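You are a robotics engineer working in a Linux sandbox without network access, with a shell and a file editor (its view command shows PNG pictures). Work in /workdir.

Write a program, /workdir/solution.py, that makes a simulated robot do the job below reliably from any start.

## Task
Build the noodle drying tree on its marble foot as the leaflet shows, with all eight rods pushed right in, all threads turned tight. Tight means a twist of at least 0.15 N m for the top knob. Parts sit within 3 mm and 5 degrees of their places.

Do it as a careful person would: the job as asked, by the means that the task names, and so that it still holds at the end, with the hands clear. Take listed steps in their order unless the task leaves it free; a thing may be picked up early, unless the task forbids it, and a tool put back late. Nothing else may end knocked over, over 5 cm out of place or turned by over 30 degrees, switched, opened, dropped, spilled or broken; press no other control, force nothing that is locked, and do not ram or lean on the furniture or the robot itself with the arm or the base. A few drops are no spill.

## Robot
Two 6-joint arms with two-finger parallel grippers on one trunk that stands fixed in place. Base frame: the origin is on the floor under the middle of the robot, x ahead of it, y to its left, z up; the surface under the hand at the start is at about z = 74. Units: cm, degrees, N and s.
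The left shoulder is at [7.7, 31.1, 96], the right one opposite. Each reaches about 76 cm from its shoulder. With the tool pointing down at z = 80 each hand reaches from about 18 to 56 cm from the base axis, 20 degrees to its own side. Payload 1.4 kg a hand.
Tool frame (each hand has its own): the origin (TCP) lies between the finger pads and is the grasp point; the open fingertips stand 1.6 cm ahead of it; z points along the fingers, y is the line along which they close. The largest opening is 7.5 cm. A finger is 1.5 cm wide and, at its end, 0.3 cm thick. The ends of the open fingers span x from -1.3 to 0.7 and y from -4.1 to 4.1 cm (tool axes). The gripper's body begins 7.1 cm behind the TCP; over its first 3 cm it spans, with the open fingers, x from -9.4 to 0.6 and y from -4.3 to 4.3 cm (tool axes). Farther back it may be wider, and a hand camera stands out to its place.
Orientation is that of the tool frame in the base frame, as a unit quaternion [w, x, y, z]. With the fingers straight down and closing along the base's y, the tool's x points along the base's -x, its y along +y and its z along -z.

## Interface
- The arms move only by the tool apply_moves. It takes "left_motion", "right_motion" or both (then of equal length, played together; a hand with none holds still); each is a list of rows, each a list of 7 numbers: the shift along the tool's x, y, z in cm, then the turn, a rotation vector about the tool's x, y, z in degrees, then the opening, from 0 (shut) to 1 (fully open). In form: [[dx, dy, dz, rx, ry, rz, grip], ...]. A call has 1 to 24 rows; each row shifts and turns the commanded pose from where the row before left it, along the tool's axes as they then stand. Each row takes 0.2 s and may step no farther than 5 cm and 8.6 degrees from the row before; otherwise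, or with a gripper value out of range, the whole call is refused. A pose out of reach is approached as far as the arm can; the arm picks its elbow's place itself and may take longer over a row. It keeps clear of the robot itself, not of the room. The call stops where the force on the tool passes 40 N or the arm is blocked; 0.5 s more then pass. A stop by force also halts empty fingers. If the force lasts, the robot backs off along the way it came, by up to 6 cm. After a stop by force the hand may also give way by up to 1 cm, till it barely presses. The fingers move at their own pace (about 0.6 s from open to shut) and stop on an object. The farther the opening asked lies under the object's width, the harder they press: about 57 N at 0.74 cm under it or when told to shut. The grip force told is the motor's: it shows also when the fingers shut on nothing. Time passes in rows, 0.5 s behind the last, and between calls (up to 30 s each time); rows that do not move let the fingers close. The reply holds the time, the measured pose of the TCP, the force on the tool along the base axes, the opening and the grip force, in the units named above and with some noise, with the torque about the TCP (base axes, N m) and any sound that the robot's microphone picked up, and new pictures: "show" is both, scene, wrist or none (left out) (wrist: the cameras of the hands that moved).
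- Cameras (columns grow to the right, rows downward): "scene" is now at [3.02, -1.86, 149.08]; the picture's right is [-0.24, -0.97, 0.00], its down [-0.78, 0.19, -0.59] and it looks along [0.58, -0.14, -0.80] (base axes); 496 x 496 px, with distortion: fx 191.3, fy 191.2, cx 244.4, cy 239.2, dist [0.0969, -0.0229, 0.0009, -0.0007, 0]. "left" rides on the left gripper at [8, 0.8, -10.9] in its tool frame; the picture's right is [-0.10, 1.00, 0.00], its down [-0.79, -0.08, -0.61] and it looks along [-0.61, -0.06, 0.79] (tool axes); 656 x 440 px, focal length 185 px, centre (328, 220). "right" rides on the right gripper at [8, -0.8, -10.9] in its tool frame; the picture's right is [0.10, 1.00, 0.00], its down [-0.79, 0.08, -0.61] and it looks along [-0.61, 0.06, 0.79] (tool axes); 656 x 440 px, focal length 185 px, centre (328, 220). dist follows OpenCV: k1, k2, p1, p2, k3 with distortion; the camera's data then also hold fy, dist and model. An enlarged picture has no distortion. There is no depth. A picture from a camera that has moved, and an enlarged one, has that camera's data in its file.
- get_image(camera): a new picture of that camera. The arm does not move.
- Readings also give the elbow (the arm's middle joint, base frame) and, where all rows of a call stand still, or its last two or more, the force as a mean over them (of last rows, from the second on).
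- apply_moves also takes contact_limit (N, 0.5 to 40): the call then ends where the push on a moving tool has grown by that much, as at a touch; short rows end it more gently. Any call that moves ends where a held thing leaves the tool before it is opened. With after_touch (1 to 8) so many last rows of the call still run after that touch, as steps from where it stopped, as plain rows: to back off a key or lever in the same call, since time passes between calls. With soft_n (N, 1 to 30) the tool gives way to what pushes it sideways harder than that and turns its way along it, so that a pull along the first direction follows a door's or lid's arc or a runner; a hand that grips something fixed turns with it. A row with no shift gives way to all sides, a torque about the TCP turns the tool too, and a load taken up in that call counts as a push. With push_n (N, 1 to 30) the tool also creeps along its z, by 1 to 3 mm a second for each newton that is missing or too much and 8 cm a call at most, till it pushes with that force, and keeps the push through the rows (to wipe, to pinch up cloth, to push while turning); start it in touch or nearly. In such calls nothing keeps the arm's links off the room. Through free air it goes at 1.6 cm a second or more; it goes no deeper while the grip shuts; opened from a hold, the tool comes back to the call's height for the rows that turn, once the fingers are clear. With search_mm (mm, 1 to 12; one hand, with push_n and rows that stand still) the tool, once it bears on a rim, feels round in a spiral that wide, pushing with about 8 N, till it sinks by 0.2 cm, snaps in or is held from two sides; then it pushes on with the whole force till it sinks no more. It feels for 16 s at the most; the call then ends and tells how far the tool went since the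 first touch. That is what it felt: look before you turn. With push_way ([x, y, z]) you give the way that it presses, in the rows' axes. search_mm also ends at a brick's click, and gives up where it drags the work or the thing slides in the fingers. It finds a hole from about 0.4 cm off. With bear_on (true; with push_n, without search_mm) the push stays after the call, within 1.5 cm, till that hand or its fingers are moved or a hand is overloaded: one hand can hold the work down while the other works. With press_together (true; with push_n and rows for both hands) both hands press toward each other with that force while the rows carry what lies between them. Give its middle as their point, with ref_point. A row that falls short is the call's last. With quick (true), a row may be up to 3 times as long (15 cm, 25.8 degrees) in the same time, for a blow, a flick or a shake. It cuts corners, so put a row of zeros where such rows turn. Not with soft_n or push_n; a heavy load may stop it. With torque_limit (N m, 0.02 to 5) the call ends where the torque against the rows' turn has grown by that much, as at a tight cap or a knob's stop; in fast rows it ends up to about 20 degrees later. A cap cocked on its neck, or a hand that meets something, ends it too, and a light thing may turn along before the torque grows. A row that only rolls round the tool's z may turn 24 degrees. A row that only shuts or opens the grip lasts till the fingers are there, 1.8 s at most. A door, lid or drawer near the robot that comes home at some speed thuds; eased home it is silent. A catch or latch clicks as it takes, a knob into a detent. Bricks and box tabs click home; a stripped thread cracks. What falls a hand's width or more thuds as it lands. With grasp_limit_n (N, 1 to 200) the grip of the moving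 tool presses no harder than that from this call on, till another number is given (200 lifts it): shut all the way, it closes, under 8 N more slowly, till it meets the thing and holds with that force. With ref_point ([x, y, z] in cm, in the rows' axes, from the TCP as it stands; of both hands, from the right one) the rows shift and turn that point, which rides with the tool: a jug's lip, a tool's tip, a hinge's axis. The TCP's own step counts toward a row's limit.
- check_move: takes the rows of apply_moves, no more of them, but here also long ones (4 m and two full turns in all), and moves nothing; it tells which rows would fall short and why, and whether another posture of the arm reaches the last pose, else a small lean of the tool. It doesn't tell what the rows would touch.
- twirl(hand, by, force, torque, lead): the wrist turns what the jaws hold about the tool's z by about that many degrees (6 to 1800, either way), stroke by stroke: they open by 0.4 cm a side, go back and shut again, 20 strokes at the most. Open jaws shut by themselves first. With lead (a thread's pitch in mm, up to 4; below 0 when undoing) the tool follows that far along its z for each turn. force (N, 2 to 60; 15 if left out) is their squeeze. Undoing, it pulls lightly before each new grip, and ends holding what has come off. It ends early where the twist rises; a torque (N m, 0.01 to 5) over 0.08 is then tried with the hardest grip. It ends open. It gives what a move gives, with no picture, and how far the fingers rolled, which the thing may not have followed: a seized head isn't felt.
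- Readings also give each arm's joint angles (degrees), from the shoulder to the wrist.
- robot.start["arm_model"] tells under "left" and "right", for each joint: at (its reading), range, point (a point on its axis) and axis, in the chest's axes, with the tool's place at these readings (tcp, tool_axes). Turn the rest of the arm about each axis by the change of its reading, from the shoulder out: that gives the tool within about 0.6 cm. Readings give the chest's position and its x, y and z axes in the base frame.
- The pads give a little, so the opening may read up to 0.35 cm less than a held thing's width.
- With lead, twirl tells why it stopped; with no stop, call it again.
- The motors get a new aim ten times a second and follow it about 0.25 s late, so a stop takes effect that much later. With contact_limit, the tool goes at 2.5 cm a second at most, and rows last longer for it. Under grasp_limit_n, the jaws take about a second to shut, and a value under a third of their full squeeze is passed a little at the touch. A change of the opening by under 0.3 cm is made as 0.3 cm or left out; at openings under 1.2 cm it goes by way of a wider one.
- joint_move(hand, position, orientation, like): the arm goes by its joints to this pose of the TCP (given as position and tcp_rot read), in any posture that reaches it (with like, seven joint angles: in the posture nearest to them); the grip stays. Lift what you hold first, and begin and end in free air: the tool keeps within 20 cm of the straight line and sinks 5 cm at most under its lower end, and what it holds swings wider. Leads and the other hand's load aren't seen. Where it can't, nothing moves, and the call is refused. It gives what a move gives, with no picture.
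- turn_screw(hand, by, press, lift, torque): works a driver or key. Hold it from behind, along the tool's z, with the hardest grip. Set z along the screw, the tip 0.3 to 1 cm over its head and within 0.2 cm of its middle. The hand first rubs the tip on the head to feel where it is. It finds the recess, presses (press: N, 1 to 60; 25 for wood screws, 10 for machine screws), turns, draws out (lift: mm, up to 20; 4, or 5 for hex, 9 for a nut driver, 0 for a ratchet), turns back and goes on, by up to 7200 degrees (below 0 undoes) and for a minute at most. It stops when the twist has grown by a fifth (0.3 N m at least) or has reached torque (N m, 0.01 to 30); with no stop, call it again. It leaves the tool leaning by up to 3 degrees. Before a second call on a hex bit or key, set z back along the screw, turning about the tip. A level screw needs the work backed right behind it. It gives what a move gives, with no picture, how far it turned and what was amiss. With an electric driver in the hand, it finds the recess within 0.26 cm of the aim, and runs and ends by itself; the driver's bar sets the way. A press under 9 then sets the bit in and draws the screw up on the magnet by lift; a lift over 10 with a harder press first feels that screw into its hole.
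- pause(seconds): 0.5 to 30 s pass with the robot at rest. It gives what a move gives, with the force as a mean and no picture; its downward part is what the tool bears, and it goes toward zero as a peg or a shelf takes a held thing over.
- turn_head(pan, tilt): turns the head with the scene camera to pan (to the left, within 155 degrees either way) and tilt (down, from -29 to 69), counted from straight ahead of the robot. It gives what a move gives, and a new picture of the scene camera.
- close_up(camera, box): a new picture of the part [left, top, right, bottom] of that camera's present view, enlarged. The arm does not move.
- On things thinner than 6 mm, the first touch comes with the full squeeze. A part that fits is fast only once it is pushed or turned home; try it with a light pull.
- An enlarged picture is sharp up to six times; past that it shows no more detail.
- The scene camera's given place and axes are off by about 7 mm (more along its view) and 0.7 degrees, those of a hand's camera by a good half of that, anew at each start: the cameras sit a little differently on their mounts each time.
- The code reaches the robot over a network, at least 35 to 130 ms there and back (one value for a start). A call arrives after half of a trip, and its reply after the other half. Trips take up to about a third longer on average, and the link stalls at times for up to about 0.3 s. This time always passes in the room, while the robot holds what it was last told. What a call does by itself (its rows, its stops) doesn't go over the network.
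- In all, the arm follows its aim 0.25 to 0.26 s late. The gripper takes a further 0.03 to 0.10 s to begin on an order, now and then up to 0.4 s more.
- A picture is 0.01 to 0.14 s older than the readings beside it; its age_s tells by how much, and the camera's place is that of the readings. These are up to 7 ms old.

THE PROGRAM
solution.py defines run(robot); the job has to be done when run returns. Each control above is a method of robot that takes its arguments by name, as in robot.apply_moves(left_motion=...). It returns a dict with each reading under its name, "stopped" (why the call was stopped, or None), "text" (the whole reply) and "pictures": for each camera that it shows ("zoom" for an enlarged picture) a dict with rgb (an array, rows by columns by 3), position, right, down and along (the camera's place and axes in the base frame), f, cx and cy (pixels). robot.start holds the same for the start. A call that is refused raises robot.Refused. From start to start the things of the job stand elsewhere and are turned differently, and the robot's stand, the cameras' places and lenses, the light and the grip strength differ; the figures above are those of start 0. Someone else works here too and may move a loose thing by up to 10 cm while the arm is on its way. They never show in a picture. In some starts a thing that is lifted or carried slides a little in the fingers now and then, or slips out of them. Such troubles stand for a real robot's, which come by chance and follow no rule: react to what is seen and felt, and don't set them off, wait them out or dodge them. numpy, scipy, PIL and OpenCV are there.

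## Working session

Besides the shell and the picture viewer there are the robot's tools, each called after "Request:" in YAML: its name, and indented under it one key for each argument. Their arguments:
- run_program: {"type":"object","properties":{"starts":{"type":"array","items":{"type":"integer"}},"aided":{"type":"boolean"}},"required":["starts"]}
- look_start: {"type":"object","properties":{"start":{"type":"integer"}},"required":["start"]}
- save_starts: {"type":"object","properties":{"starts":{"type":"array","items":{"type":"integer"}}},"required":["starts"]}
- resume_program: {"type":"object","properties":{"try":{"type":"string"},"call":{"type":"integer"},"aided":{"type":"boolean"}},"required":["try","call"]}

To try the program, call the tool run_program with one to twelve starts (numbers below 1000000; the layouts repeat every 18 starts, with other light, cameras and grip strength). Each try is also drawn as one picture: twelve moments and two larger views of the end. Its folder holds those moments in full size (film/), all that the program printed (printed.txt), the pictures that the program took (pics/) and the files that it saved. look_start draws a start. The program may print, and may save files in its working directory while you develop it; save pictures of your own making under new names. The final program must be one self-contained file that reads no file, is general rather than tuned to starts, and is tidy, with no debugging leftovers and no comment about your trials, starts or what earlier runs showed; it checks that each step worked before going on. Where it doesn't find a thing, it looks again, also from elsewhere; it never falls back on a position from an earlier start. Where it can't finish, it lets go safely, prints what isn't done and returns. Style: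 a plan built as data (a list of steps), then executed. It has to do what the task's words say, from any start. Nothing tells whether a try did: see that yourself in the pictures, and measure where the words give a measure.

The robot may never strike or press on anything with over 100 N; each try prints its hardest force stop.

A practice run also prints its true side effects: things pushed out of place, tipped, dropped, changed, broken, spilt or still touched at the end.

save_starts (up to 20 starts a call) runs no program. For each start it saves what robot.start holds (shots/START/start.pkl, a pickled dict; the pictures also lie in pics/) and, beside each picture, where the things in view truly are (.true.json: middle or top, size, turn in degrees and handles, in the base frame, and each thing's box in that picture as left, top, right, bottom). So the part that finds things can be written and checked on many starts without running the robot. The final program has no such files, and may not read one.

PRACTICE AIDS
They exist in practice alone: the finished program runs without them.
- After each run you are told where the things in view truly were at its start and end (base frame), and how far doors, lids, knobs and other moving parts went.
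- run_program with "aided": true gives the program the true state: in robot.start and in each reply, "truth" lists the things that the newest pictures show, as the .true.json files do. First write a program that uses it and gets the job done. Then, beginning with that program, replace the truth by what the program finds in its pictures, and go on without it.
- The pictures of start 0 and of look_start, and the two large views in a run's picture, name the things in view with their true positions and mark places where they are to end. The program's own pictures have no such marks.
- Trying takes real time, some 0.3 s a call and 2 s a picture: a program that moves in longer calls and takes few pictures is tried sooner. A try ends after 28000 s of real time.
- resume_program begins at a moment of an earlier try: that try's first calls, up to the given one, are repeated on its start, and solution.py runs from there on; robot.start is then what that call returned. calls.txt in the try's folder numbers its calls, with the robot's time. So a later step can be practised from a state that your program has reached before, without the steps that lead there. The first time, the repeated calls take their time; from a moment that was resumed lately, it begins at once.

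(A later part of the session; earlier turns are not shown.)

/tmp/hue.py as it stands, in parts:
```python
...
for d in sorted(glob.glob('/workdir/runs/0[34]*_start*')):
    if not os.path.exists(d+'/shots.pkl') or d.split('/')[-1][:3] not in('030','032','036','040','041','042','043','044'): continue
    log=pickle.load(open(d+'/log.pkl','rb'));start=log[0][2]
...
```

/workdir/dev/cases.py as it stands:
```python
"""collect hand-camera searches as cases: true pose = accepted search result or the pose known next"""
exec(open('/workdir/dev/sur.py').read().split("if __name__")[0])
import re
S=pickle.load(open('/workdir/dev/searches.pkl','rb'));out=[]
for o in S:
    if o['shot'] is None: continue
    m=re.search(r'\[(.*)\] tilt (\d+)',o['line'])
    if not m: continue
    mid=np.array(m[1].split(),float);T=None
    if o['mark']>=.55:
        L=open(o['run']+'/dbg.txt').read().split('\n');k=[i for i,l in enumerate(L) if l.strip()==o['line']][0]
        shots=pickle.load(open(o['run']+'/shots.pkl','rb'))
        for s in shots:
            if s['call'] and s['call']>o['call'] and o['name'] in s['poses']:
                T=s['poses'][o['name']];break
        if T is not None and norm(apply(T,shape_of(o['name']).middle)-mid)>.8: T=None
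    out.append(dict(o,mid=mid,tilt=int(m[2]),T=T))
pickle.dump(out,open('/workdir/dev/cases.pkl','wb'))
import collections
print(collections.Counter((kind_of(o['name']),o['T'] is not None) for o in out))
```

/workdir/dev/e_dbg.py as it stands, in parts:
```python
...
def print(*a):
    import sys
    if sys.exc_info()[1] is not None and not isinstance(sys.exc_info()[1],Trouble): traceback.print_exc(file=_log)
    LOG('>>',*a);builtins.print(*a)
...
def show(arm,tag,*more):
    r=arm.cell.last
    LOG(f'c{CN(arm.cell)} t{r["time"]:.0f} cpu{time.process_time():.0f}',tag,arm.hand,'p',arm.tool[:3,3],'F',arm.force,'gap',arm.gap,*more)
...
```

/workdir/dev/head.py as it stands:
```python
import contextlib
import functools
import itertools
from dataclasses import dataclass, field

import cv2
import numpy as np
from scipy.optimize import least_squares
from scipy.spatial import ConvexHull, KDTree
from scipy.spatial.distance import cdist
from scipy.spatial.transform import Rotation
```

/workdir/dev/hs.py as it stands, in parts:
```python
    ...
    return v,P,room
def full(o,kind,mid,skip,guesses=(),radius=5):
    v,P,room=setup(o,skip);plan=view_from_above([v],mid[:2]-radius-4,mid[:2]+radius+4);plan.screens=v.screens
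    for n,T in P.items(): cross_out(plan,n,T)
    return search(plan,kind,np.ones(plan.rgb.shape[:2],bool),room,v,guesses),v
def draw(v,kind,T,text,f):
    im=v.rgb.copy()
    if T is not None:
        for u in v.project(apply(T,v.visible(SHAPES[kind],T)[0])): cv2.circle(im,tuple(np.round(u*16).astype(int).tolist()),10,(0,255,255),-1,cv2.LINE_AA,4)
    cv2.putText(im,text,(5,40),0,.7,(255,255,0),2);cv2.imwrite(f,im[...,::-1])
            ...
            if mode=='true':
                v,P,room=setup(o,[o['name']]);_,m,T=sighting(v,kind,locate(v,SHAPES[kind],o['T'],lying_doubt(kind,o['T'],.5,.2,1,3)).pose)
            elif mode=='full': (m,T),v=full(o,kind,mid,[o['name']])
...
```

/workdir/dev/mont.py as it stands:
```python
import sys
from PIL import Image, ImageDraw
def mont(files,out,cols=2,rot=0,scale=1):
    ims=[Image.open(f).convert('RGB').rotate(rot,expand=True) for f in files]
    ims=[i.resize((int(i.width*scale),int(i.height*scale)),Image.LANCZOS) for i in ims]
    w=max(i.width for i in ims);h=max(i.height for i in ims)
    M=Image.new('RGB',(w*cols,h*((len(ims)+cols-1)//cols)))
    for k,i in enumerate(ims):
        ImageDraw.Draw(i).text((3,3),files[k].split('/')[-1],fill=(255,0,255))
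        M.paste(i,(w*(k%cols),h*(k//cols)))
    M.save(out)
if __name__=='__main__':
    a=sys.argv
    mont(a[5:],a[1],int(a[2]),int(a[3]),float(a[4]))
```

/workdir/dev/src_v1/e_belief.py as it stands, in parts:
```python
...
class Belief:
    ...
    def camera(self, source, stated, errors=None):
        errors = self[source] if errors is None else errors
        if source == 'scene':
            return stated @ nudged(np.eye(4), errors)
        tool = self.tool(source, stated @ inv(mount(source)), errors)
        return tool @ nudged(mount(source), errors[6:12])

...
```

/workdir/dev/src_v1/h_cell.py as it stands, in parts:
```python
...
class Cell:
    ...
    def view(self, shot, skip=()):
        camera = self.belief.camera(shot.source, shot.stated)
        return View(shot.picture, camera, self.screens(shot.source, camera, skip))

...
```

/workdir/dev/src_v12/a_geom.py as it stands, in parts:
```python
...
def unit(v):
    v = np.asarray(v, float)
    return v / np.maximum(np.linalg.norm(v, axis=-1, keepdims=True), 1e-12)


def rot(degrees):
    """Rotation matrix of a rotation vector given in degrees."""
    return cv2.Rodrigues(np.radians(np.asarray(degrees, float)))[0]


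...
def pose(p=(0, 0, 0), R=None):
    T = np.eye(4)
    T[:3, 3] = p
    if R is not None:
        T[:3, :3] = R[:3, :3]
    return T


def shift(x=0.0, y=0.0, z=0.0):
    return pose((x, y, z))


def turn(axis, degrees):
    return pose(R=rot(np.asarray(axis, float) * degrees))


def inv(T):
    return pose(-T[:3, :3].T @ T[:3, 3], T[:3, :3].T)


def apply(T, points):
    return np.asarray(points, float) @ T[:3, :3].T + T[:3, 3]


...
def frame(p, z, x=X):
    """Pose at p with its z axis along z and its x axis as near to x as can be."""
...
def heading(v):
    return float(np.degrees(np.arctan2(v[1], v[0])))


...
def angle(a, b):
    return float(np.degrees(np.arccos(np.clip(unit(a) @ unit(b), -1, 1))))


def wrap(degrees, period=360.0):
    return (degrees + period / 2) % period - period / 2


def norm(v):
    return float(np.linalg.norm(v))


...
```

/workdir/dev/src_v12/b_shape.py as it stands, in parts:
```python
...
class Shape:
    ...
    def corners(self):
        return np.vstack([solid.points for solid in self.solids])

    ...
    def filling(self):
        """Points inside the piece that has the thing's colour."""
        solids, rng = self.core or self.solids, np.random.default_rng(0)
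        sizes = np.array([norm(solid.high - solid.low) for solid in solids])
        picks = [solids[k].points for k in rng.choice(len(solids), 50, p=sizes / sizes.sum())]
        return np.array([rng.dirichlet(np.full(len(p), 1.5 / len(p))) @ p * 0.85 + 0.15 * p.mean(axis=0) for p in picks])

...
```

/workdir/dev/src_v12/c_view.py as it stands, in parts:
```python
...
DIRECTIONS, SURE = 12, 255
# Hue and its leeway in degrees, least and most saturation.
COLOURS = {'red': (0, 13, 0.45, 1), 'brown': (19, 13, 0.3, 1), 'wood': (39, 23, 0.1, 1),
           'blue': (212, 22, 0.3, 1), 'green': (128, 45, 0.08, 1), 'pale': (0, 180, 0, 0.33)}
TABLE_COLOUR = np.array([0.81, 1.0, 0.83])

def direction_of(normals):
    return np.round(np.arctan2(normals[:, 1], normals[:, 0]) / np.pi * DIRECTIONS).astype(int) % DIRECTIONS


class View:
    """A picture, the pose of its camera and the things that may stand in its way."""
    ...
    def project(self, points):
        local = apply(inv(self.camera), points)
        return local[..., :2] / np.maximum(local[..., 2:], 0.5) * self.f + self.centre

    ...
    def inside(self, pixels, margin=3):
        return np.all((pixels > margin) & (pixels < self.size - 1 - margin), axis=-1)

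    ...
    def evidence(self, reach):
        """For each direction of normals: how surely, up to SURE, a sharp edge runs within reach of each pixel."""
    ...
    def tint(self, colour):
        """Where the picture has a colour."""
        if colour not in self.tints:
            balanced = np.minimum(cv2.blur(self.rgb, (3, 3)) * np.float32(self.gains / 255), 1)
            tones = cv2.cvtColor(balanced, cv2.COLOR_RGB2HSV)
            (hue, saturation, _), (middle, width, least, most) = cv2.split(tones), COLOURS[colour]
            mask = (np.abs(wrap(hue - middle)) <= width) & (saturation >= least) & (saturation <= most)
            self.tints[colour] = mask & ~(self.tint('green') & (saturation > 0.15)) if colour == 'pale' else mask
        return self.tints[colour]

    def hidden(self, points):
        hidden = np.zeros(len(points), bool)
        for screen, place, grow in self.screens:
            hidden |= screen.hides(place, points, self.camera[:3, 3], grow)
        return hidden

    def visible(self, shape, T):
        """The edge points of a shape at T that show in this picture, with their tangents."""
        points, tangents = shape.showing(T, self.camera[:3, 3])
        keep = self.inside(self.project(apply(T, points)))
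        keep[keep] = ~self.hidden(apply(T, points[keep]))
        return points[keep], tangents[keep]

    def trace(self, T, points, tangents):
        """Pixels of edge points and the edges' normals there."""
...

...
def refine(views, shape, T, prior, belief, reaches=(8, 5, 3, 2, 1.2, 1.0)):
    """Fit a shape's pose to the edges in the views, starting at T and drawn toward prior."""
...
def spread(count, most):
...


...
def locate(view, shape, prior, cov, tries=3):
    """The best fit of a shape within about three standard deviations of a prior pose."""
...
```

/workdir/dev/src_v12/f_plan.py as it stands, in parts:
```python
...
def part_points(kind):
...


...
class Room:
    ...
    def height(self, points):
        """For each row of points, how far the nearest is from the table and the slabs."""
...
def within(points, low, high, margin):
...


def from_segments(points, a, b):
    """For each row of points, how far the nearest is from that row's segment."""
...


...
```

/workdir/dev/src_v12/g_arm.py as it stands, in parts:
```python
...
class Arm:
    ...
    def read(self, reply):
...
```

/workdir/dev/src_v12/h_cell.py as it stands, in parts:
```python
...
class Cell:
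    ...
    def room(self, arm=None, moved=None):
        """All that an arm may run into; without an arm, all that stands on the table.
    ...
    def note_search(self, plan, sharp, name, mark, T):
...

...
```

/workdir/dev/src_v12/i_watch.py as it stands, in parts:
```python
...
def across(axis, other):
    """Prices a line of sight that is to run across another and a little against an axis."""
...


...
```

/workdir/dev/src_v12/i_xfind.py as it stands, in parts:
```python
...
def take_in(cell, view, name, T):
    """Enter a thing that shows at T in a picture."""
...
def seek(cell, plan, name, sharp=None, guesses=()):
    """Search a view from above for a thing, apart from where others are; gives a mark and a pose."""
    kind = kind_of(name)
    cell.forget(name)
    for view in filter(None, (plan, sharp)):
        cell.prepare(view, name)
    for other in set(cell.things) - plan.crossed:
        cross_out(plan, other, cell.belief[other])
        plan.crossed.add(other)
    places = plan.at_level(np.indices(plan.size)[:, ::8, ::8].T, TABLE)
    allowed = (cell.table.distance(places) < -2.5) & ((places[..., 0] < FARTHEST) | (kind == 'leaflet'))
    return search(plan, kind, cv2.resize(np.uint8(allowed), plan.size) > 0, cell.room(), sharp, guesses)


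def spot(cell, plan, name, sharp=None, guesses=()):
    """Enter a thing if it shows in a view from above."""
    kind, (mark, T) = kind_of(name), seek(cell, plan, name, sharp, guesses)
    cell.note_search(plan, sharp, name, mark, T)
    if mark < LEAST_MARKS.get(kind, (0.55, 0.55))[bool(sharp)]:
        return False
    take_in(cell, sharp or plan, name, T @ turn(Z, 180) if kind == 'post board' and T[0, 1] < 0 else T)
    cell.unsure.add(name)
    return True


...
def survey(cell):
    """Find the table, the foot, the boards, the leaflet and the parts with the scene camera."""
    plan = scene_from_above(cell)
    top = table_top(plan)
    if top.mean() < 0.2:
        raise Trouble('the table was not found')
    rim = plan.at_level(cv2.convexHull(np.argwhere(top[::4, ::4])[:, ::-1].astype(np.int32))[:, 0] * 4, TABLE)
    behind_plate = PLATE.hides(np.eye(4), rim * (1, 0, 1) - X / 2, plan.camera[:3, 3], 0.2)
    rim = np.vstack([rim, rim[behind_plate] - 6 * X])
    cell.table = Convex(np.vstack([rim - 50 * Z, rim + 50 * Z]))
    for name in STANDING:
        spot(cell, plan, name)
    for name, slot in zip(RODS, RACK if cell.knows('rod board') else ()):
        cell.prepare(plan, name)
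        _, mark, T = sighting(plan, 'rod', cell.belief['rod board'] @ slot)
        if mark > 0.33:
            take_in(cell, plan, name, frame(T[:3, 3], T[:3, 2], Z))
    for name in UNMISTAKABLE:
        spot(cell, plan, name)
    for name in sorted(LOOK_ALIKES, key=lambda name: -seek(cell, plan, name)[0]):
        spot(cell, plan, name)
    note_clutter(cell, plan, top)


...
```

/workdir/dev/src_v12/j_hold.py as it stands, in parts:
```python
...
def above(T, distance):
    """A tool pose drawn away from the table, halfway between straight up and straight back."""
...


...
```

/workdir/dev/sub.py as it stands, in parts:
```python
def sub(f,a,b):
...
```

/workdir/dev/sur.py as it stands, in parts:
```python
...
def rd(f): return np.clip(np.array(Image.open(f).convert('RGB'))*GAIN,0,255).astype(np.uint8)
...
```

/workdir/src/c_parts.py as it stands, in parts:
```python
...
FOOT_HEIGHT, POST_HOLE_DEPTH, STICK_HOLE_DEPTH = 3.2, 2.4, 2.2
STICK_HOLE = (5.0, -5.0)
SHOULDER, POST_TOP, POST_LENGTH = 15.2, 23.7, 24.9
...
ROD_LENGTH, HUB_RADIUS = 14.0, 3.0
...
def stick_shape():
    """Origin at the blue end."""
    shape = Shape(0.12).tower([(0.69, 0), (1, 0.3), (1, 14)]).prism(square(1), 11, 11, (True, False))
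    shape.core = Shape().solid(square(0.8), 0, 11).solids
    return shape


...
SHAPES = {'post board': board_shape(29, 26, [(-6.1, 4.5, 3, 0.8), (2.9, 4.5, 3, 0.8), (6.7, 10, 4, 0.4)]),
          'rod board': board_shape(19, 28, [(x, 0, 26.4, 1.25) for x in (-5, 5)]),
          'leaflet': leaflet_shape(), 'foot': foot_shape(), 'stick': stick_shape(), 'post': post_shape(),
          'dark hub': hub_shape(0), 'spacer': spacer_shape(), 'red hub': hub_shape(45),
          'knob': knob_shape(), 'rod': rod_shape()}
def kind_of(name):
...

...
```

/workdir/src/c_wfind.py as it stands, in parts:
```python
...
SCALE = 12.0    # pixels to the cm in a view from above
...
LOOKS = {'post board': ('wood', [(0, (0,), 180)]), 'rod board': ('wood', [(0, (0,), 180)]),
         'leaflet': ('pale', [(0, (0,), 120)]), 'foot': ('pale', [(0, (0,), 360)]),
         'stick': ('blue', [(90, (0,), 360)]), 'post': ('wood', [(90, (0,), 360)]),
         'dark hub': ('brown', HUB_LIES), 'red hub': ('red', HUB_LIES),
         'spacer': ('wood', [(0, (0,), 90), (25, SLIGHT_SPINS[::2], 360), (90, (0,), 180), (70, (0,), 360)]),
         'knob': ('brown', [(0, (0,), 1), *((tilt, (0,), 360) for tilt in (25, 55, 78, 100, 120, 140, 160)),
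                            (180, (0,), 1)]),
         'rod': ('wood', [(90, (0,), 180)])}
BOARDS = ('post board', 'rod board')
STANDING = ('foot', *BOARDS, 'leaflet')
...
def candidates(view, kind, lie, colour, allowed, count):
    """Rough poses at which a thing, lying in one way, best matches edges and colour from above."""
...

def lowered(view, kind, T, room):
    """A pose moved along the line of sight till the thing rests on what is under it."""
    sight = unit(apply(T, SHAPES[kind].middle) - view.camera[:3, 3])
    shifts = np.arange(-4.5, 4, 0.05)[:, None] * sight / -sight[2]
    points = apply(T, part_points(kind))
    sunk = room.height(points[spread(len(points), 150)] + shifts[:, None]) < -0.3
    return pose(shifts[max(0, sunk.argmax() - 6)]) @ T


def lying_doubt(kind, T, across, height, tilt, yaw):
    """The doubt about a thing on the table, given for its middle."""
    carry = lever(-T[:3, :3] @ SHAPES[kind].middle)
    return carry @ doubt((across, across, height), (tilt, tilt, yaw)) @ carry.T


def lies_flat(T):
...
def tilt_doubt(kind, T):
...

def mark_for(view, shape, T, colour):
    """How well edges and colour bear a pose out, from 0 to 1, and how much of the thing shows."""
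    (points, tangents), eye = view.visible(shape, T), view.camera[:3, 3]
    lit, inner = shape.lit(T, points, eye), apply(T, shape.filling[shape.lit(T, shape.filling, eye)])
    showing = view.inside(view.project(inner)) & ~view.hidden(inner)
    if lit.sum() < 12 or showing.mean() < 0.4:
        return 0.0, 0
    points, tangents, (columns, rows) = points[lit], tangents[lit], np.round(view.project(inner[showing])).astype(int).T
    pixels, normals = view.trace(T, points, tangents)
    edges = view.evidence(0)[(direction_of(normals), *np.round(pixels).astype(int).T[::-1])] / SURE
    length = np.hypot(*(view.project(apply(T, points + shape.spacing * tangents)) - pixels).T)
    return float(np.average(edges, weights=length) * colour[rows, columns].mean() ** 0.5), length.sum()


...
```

View /tmp/m.png

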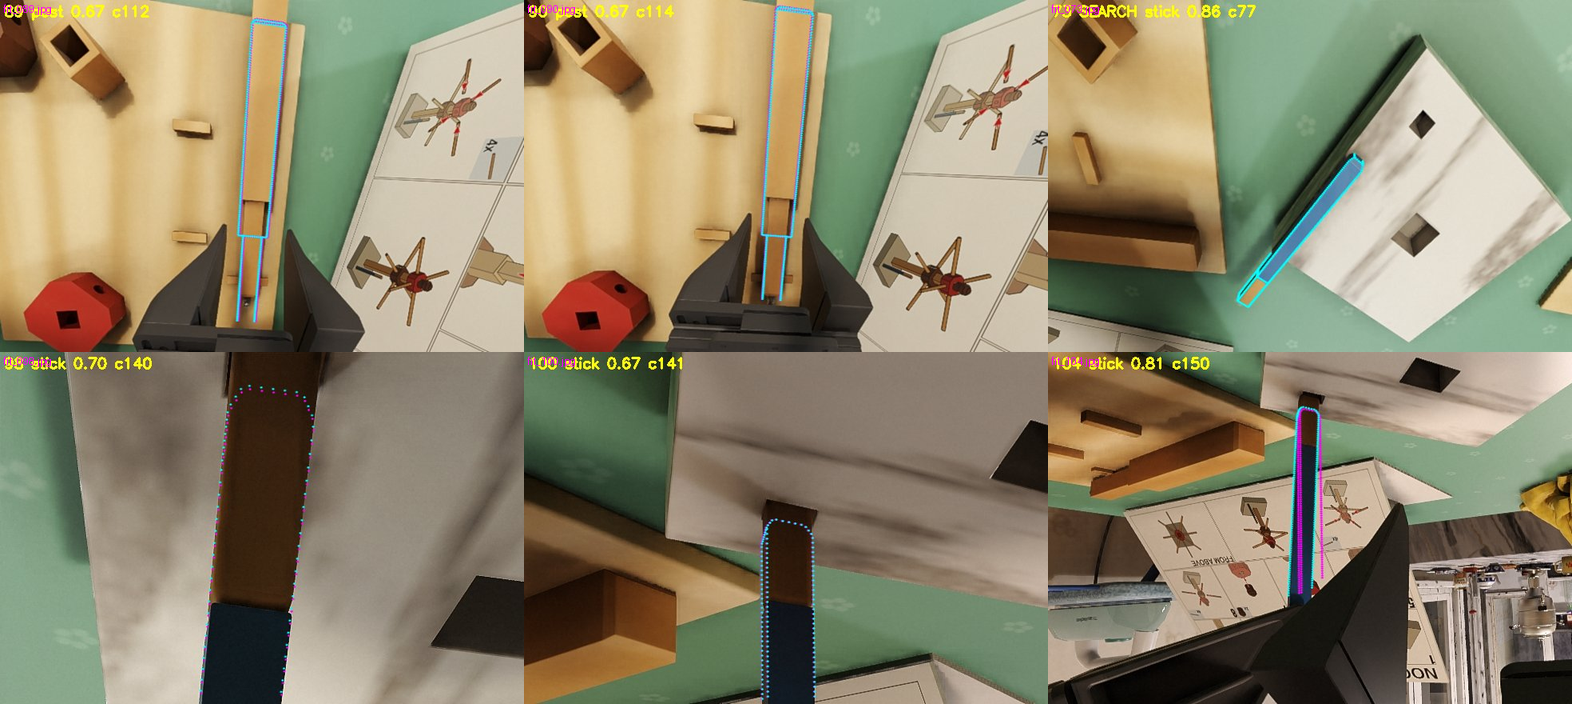

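```bash
cd /workdir && export OMP_NUM_THREADS=1; sed -i "s/'043','044')/'043','044','046')/" dev/hue.py; python3 dev/hue.py | cut -c1-130; python3 dev/cases.py; cat > /tmp/s2.py <<'E'
exec(open('/workdir/dev/hs.py').read().split("if __name__=='__main__':\n    mode")[0])
for i,o in enumerate(C):
    if o['run'].endswith('046_start2') and o['call']==99:
        _s=sighting
        def sighting(v,k,T):
            r=_s(v,k,T);print(round(r[0],1),round(r[1],2),apply(r[2],SHAPES[k].middle),round(heading(r[2][:3,2])),round(heading(T[:3,2])));return r
        (m,T),v=full(o,'stick',np.array([37.3,-19,75.5]),['stick'],radius=8)
        draw(v,'stick',T,f'{m:.2f}','/tmp/a.jpg')
E
python3 /tmp/s2.py; cd runs/046_start2; python3 ../../dev/mont.py /tmp/m.png 2 0 1 fit_081.jpg /tmp/a.jpg
```

```text
stick 97 [0.18 0.63 0.69 0.74 0.75 0.76 0.77 0.77 0.77 0.77 0.77 0.78 0.78 0.78 0.78 0.78]
post 95 [0.58 0.65 0.78 0.78 0.78 0.79 0.79 0.79 0.79 0.79 0.79 0.79 0.8  0.8  0.81 0.81]
dark hub 133 [0.   0.   0.   0.   0.   0.01 0.04 0.05 0.1  0.14 0.15 0.17 0.22 0.22 0.27 0.28]
spacer 115 [0.64 0.65 0.67 0.68 0.69 0.71 0.72 0.72 0.75 0.76 0.77 0.77 0.77 0.78 0.8  0.8 ]
red hub 126 [0.59 0.62 0.62 0.65 0.66 0.72 0.73 0.81 0.82 0.83 0.86 0.88 0.89 0.89 0.89 0.9 ]
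knob 146 [0.   0.   0.   0.   0.   0.   0.   0.   0.   0.   0.   0.01 0.04 0.09 0.13 0.14]
rod 43 [0.14 0.25 0.45 0.48 0.5  0.52 0.53 0.54 0.55 0.69 0.7  0.7  0.7  0.72 0.73 0.73]
foot 16 [0.   0.   0.   0.   0.   0.   0.   0.   0.   0.17 0.18 0.28 0.83 0.86 0.87 0.87]
Counter({('red hub', True): 130, ('spacer', True): 129, ('dark hub', True): 112, ('knob', True): 105, ('stick', True): 99, ('post', True): 98, ('spacer', False): 66, ('knob', False): 36, ('rod', True): 32, ('dark hub', False): 20, ('rod', False): 12, ('foot', False): 7, ('foot', True): 4, ('stick', False): 1, ('red hub', False): 1})
6.4 0.62 [ 37.12 -19.79  75.57] 100 99
6.4 0.62 [ 37.12 -19.79  75.57] 100 102
2.8 0.46 [ 37.3  -20.8   75.52] -80 -80
6.5 0.63 [ 37.1  -19.67  75.61] 100 96
3.0 0.47 [ 37.31 -20.84  75.53] -80 -77
6.1 0.62 [ 36.97 -18.97  75.62] 100 105
3.0 0.47 [ 37.3  -20.81  75.5 ] -80 -83
-1.0 0.31 [ 37.53 -21.37  75.62] -78 -73
```

View /tmp/m.png

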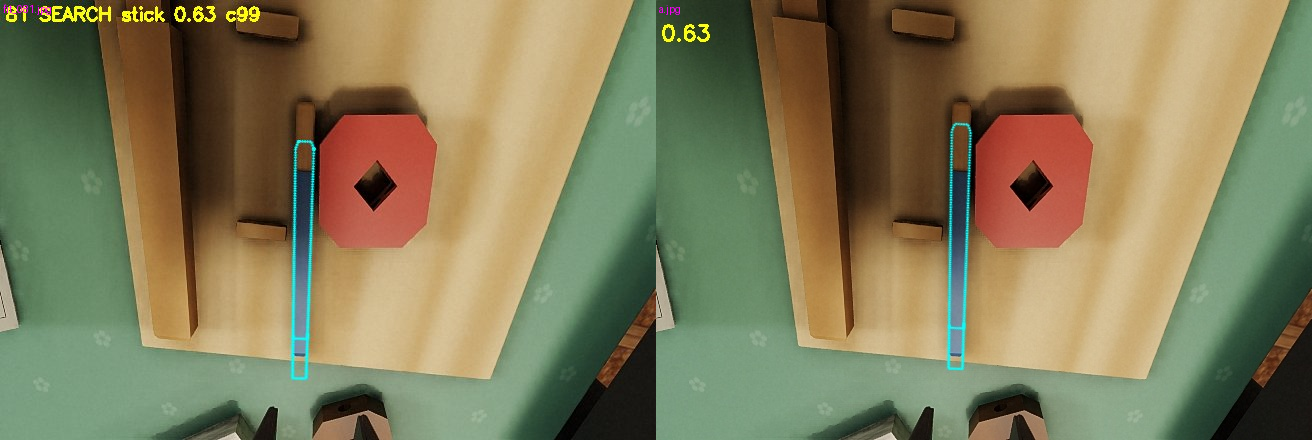

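```bash
cd /workdir && export OMP_NUM_THREADS=1; cat > /tmp/v.py <<'E'
exec(open('/workdir/dev/hs.py').read().split("if __name__=='__main__':\n    mode")[0])
R={}
for i,o in enumerate(C):
    k=kind_of(o['name'])
    if k in('knob','dark hub','spacer') and o['T'] is not None:
        v=View(dict(o['pic'],rgb=rd(o['file'])),o['shot']['camera'],o['cam'],o['gains'])
        px=np.round(v.project(apply(o['T'],SHAPES[k].filling))).astype(int);px=px[v.inside(px)]
        if len(px)<20: continue
        b=np.minimum(cv2.blur(v.rgb,(3,3))*np.float32(v.gains/255),1);h=cv2.cvtColor(b,cv2.COLOR_RGB2HSV)[px[:,1],px[:,0]]
        R.setdefault(k,[]).append((np.median(h[:,2]),np.percentile(h[:,2],85),np.median(h[:,0]),np.median(h[:,1]),i))
for k,r in R.items():
    r=np.array(r);print(k,len(r))
    for j,n in enumerate(('Vmed','V85','hue','sat')): print('  ',n,np.percentile(r[:,j],[0,2,10,50,90,98,100]))
    print(r[np.argsort(-r[:,0])[:5],4])
E
python3 /tmp/v.py
```

```text
dark hub 112
   Vmed [0.15 0.16 0.2  0.32 0.61 0.73 0.75]
   V85 [0.18 0.21 0.25 0.42 0.65 0.78 0.81]
   hue [12.2  12.45 13.65 19.11 21.78 25.79 29.79]
   sat [0.46 0.49 0.57 0.63 0.68 0.7  0.7 ]
[513. 765. 160. 538. 577.]
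spacer 129
   Vmed [0.24 0.29 0.36 0.58 0.84 0.93 0.97]
   V85 [0.36 0.47 0.57 0.77 0.89 0.97 1.  ]
   hue [20.72 21.55 23.54 29.11 35.14 38.21 41.75]
   sat [0.42 0.5  0.54 0.66 0.73 0.75 0.78]
[354. 821. 308. 521. 290.]
knob 105
   Vmed [0.11 0.13 0.18 0.34 0.55 0.83 0.89]
   V85 [0.2  0.21 0.29 0.45 0.62 0.89 0.92]
   hue [11.83 12.85 14.47 18.63 22.53 27.14 27.28]
   sat [0.37 0.44 0.59 0.66 0.72 0.75 0.8 ]
[794. 788. 793. 770. 517.]
```

```bash
cd /workdir && python3 - <<'E'
exec(open('/workdir/dev/sub.py').read())
sub('c_view.py',"""# Hue and its leeway in degrees, least and most saturation.
COLOURS = {'red': (0, 13, 0.45, 1), 'brown': (19, 13, 0.3, 1), 'wood': (39, 23, 0.1, 1),
           'blue': (212, 22, 0.3, 1), 'green': (128, 45, 0.08, 1), 'pale': (0, 180, 0, 0.33)}
""","""# Hue and its leeway in degrees, least and most saturation, most brightness.
COLOURS = {'red': (0, 13, 0.45, 1, 1), 'brown': (19, 13, 0.3, 1, 0.82), 'wood': (39, 23, 0.1, 1, 1),
           'blue': (212, 22, 0.3, 1, 1), 'green': (128, 45, 0.08, 1, 1), 'pale': (0, 180, 0, 0.33, 1)}
""")
sub('c_view.py',"""            tones = cv2.cvtColor(balanced, cv2.COLOR_RGB2HSV)
            (hue, saturation, _), (middle, width, least, most) = cv2.split(tones), COLOURS[colour]
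            mask = (np.abs(wrap(hue - middle)) <= width) & (saturation >= least) & (saturation <= most)
""","""            hue, saturation, brightness = cv2.split(cv2.cvtColor(balanced, cv2.COLOR_RGB2HSV))
            middle, width, least, most, brightest = COLOURS[colour]
            mask = (np.abs(wrap(hue - middle)) <= width) & (brightness <= brightest)
            mask &= (saturation >= least) & (saturation <= most)
""")
s=open('/workdir/src/c_wfind.py').read()
a=s.index("         'knob': ('brown'");b=s.index("BOARDS =")
s=s[:a]+"""         'knob': ('brown', [(0, (0,), 1), (25, (0,), 360), (78, (0,), 360), (140, (0,), 360), (180, (0,), 1)]),
         'rod': ('wood', [(90, (0,), 180)])}
# How a part may lean on something else after a fall.
HUB_LEANS = [(tilt, (0, 45), 360) for tilt in (32, 46, 60, 75)]
LEANS = {'dark hub': HUB_LEANS, 'red hub': HUB_LEANS,
         'spacer': [(48, (0,), 360), (90, (18, 72), 180), (90, (36, 54), 180)],
         'knob': [(tilt, (0,), 360) for tilt in (55, 100, 120, 160)]}
LENGTHS = {'stick': STICK_LENGTH, 'post': POST_LENGTH, 'rod': ROD_LENGTH}
"""+s[b:]
a=s.index("def lowered(");b=s.index("def lying_doubt")
s=s[:a]+'''def lowered(view, kind, T, room, onto_parts=False):
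    """A pose moved along the line of sight till the thing rests on what is under it."""
    middle = apply(T, SHAPES[kind].middle)
    sight = unit(middle - view.camera[:3, 3])
    shifts = np.arange(-4.5, 4, 0.05)[:, None] * sight / -sight[2]
    points = apply(T, part_points(kind))
    sunk = room.height(points[spread(len(points), 150)] + shifts[:, None]) < -0.3
    if onto_parts:
        ends = apply(T, np.outer((0, LENGTHS[kind]), Z))
        near = room.points[within(room.points, ends.min(axis=0), ends.max(axis=0), 4.5)]
        sunk |= len(near) and from_segments(near[None], ends[0] + shifts, ends[1] + shifts) < 0.22
    return pose(shifts[max(0, sunk.argmax() - 6)]) @ T


def tipped(view, kind, T, room):
    """The pose of a long part that shows along the same line, tipped over whatever it lies across."""
    middle = apply(T, SHAPES[kind].middle)
    axis = unit(np.cross(T[:3, 2], middle - view.camera[:3, 3]))
    poses = [lowered(view, kind, pose(middle, rot(axis * tip)) @ pose(-middle) @ T, room, onto_parts=True)
             for tip in np.arange(-24, 24.1, 1.5)]
    return min(poses, key=lambda T: apply(T, SHAPES[kind].middle)[2])


def slid(view, kind, T):
    """The pose of a long part along the same line, either way round, that a picture bears out best."""
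    ways = np.eye(4), shift(z=LENGTHS[kind]) @ turn(Y, 180)
    poses = [T @ way @ shift(z=z) for way in ways for z in np.arange(-3.6, 3.7, 0.12)]
    return max(poses, key=lambda T: mark_for(view, kind, T)[0])


'''+s[b:]
a=s.index("def mark_for(");
s=s[:a]+'''def mark_for(view, kind, T):
    """How well edges and colour bear a pose out, from 0 to 1, and how many pixels of its edges show."""
    shape, eye = SHAPES[kind], view.camera[:3, 3]
    points, tangents = view.visible(shape, T)
    lit, inner = shape.lit(T, points, eye), apply(T, shape.filling[shape.lit(T, shape.filling, eye)])
    showing = view.inside(view.project(inner)) & ~view.hidden(inner)
    if lit.sum() < 12 or showing.mean() < 0.4:
        return 0.0, 0
    columns, rows = np.round(view.project(inner[showing])).astype(int).T
    share = np.mean(view.tint(LOOKS[kind][0])[rows, columns] & ~view.blanked[rows, columns])
    if kind not in STANDING:    # a piece of a part's outline is matched by much else
        share *= len(points) / len(shape.showing(T, eye)[0])
    pixels, normals = view.trace(T, points[lit], tangents[lit])
    edges = view.evidence(0)[(direction_of(normals), *np.round(pixels).astype(int).T[::-1])] / SURE
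    lengths = np.hypot(*(view.project(apply(T, points[lit] + shape.spacing * tangents[lit])) - pixels).T)
    return float(np.average(edges, weights=lengths) * share ** 0.5), lengths.sum()


@dataclass(order=True)
class Sighting:
    """A pose with its mark, and its rank among others for the same thing."""
    rank: float = -np.inf
    mark: float = 0.0
    pose: np.ndarray = field(default=None, compare=False)


def sighting(view, kind, T):
    """Fit a thing near a rough pose."""
    belief = np.linalg.inv(lying_doubt(kind, T, 0.4, 1.2 if kind in STANDING else 0.6, tilt_doubt(kind, T), 4))
    fineness = view.f / norm(T[:3, 3] - view.camera[:3, 3]) / SCALE * (2 if kind in STANDING else 1)
    reaches = [reach for reach in (12, 7, 4, 2.5) if reach < 5.5 * fineness] + [1.5, 1]
    T = refine([view], SHAPES[kind], T, T, belief, reaches).pose
    mark, length = mark_for(view, kind, T)
    plain = lies_flat(T) or kind in LENGTHS
    return Sighting((mark - 0.35) * length ** 0.5 * (1 if plain else 0.85), mark, T)


def search(plan, kind, allowed, room, sharp=None, guesses=()):
    """The best sighting of a kind of thing in a view from above.

    The poses are judged in the sharp view, if there is one, along with any guesses.
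    """
    (tint, lies), view, best = LOOKS[kind], sharp or plan, Sighting()
    colour = plan.tint(tint) & ~plan.blanked
    for T in guesses:
        T = locate(view, SHAPES[kind], T, lying_doubt(kind, T, 0.5, 0.2, 1, 3)).pose
        best = max(best, sighting(view, kind, T))
    for lie in lies + LEANS.get(kind, []):
        if lie in lies or best.mark < 0.85:
            for T in candidates(plan, kind, lie, colour, allowed, 8 if len(lies) == 1 else 4):
                best = max(best, sighting(view, kind, T if kind in STANDING else lowered(plan, kind, T, room)))
    for _ in range(2 if kind in LENGTHS and best.mark > 0.3 else 0):
        best = max(best, sighting(view, kind, slid(view, kind, best.pose)))
        best = max(best, sighting(view, kind, tipped(view, kind, best.pose, room)))
    return best
'''
open('/workdir/src/c_wfind.py','w').write(s)
sub('c_parts.py',"STICK_HOLE = (5.0, -5.0)","STICK_HOLE, STICK_LENGTH = (5.0, -5.0), 14.0")
sub('c_parts.py',"(1, 0.3), (1, 14)])","(1, 0.3), (1, STICK_LENGTH)])")
sub('i_xfind.py','''apart from where others are; gives a mark and a pose."""''','''apart from where others are."""''')
sub('i_xfind.py',"""    kind, (mark, T) = kind_of(name), seek(cell, plan, name, sharp, guesses)
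    cell.note_search(plan, sharp, name, mark, T)
    if mark < LEAST""","""    kind, found = kind_of(name), seek(cell, plan, name, sharp, guesses)
    cell.note_search(plan, sharp, name, found.mark, found.pose)
    if found.mark < LEAST""")
sub('i_xfind.py',"""    take_in(cell, sharp or plan, name, T @ turn(Z, 180) if kind == 'post board' and T[0, 1] < 0 else T)
""","""    backward = kind == 'post board' and found.pose[0, 1] < 0
    take_in(cell, sharp or plan, name, found.pose @ turn(Z, 180 * backward))
""")
sub('i_xfind.py',"""        _, mark, T = sighting(plan, 'rod', cell.belief['rod board'] @ slot)
        if mark > 0.33:
            take_in(cell, plan, name, frame(T[:3, 3], T[:3, 2], Z))
""","""        found = sighting(plan, 'rod', cell.belief['rod board'] @ slot)
        if found.mark > 0.33:
            take_in(cell, plan, name, frame(found.pose[:3, 3], found.pose[:3, 2], Z))
""")
sub('i_xfind.py',"-seek(cell, plan, name)[0])","-seek(cell, plan, name).mark)")
s=open('/workdir/dev/hs.py').read()
s=s.replace("return search(plan,kind,np.ones(plan.rgb.shape[:2],bool),room,v,guesses),v","r=search(plan,kind,np.ones(plan.rgb.shape[:2],bool),room,v,guesses);return (r.mark,r.pose),v")
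s=s.replace("_,m,T=sighting(v,kind,locate(v,SHAPES[kind],o['T'],lying_doubt(kind,o['T'],.5,.2,1,3)).pose)","r=sighting(v,kind,locate(v,SHAPES[kind],o['T'],lying_doubt(kind,o['T'],.5,.2,1,3)).pose);m,T=r.mark,r.pose")
s=s.replace("def full(o,kind,mid,skip,guesses=(),radius=5):\n","def full(o,kind,mid,skip,guesses=(),radius=None):\n    radius=radius or 3+.8*np.linalg.norm(SHAPES[kind].corners()-SHAPES[kind].middle,axis=1).max()\n")
open('/workdir/dev/hs.py','w').write(s)
E
cat > /tmp/c.py <<'E'
exec(open('/workdir/dev/hs.py').read().split("if __name__=='__main__':\n    mode")[0])
import time
F=[]
for a in sys.argv[1:]:
    run,call=a.split(':')
    for i,o in enumerate(C):
        if o['run'].endswith(run) and o['call']==int(call):
            k=kind_of(o['name']);t=time.time();(m,T),v=full(o,k,o['mid'],[o['name']])
            print(a,o['line'][10:],'->',round(m,2),*(() if T is None else (apply(T,SHAPES[k].middle),round(angle(T[:3,2],Z)),round(heading(T[:3,2])))),round(time.time()-t,1));draw(v,k,T,f'{m:.2f}',f'/tmp/hs/c_{i}.jpg');F.append(f'/tmp/hs/c_{i}.jpg')
os.system('python3 /workdir/dev/mont.py /tmp/m.png 4 0 0.6 '+' '.join(F))
E
export OMP_NUM_THREADS=1; python3 /tmp/c.py 046_start2:99 046_start1:775 046_start1:860 046_start1:892 046_start4:326 046_start4:345 046_start4:368 046_start5:439 046_start5:453 046_start5:455 046_start5:421 044_start88:249
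```

```text
046_start2:99 99 right stick mark 0.63 [ 37.03 -18.99  75.62] tilt 90 -> 0.64 [ 36.98 -19.03  75.61] 90 100 3.9
046_start1:775 c775 right rod 2 mark 0.82 [34.57 -5.18 77.25] tilt 89 -> 0.82 [34.59 -5.05 77.1 ] 89 -35 4.0
046_start1:860 c860 left  rod 3 mark 0.70 [38.76  2.94 77.75] tilt 89 -> 0.77 [38.59  2.76 76.99] 83 -50 4.6
046_start1:892 c892 left  rod 3 mark 0.70 [39.15  3.47 77.83] tilt 89 -> 0.78 [39.01  3.1  76.82] 98 131 4.7
046_start4:326 c326 right red hub mark 0.62 [39.95 -5.82 77.52] tilt 17 -> 0.94 [39.98 -5.79 77.08] 44 -146 3.0
046_start4:345 c345 right red hub mark 0.66 [40.1  -5.92 77.21] tilt 3 -> 0.93 [40.1  -5.96 77.08] 44 -146 2.9
046_start4:368 c368 right red hub mark 0.59 [40.17 -5.95 77.22] tilt 1 -> 0.94 [40.11 -5.88 77.09] 44 -146 3.0
046_start5:439 c439 left  knob mark 0.62 [26.47 31.12 76.25] tilt 78 -> 0.39 [23.75 27.7  76.26] 82 12 2.3
046_start5:453 c453 left  knob mark 0.56 [27.72 30.26 76.81] tilt 93 -> 0.22 [33.66 29.54 76.85] 58 20 3.0
046_start5:455 c455 left  knob mark 0.61 [24.27 30.62 75.5 ] tilt 92 -> 0.37 [27.33 31.35 77.1 ] 58 -80 3.3
046_start5:421 c421 right knob mark 0.51 [ 20.95 -33.34  76.37] tilt 80 -> 0.0 0.0
044_start88:249 c249 right knob mark 0.62 [ 37.63 -39.66  76.39] tilt 93 -> 0.94 [ 37.51 -38.42  76.91] 140 74 2.1
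```

```bash
cd /workdir; ls; ls src dev; wc -l src/*.py; cat dev/mk.sh
```

```text
__pycache__
dev
layouts.py
pics
runs
shots
solution.py
src
start0
dev:
base0.py
batch.py
cases.pkl
cases.py
chk.py
cl.py
cmp.py
dr.sh
e1.py
e10.py
e11.py
e12.py
e2.py
e3.py
e4.py
e5.py
e6.py
e7.py
e8.py
e9.py
e_b.py
e_common.py
e_dbg.py
e_drop.py
e_x.py
e_y.py
ekf.py
head.py
hs.py
hue.py
judge.py
kin0.py
lg.sh
load.py
mc.py
mem.py
mk.sh
mock.py
mock2.py
mock3.py
mont.py
one.py
pushes.py
replay.py
resc.py
rp.py
rp2.py
rr.py
searches.pkl
src_v1
src_v10
src_v11
src_v12
src_v2
src_v3
src_v4
src_v5
src_v6
src_v7
src_v8
src_v9
src_v9pre
sub.py
sur.py
sur2.py
sv.py
t1.py
t10.py
t11.py
t12.py
t13.py
t14.py
t15.py
t16.py
t17.py
t18.py
t19.py
t2.py
t20.py
t21.py
t22.py
t23.py
t24.py
t25.py
t26.py
t27.py
t28.py
t29.py
t3.py
t30.py
t31.py
t32.py
t33.py
t34.py
t35.py
t36.py
t37.py
t38.py
t39.py
t4.py
t40.py
t41.py
t42.py
t43.py
t44.py
t45.py
t46.py
t47.py
t48.py
t49.py
t5.py
t50.py
t51.py
t52.py
t6.py
t7.py
t8.py
t9.py
txt.py
which.txt
why.py

src:
a_geom.py
b_shape.py
c_parts.py
c_view.py
c_wfind.py
d_kin.py
e_belief.py
f_plan.py
g_arm.py
h_cell.py
i_watch.py
i_xfind.py
j_hold.py
k_skills.py
l_fit.py
m_screw.py
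n_steps.py
    96 src/a_geom.py
   191 src/b_shape.py
   122 src/c_parts.py
   232 src/c_view.py
   212 src/c_wfind.py
    76 src/d_kin.py
   163 src/e_belief.py
   179 src/f_plan.py
   184 src/g_arm.py
   175 src/h_cell.py
    51 src/i_watch.py
   164 src/i_xfind.py
   188 src/j_hold.py
   142 src/k_skills.py
   256 src/l_fit.py
   135 src/m_screw.py
   140 src/n_steps.py
  2706 total
#!/bin/bash
# usage: mk.sh main.py  -> solution.py = head + src + main
cd /workdir
( cat dev/head.py; for f in src/*.py; do echo; echo; cat $f; done; echo; cat "$@" ) > solution.py
python3 -m py_compile solution.py
```

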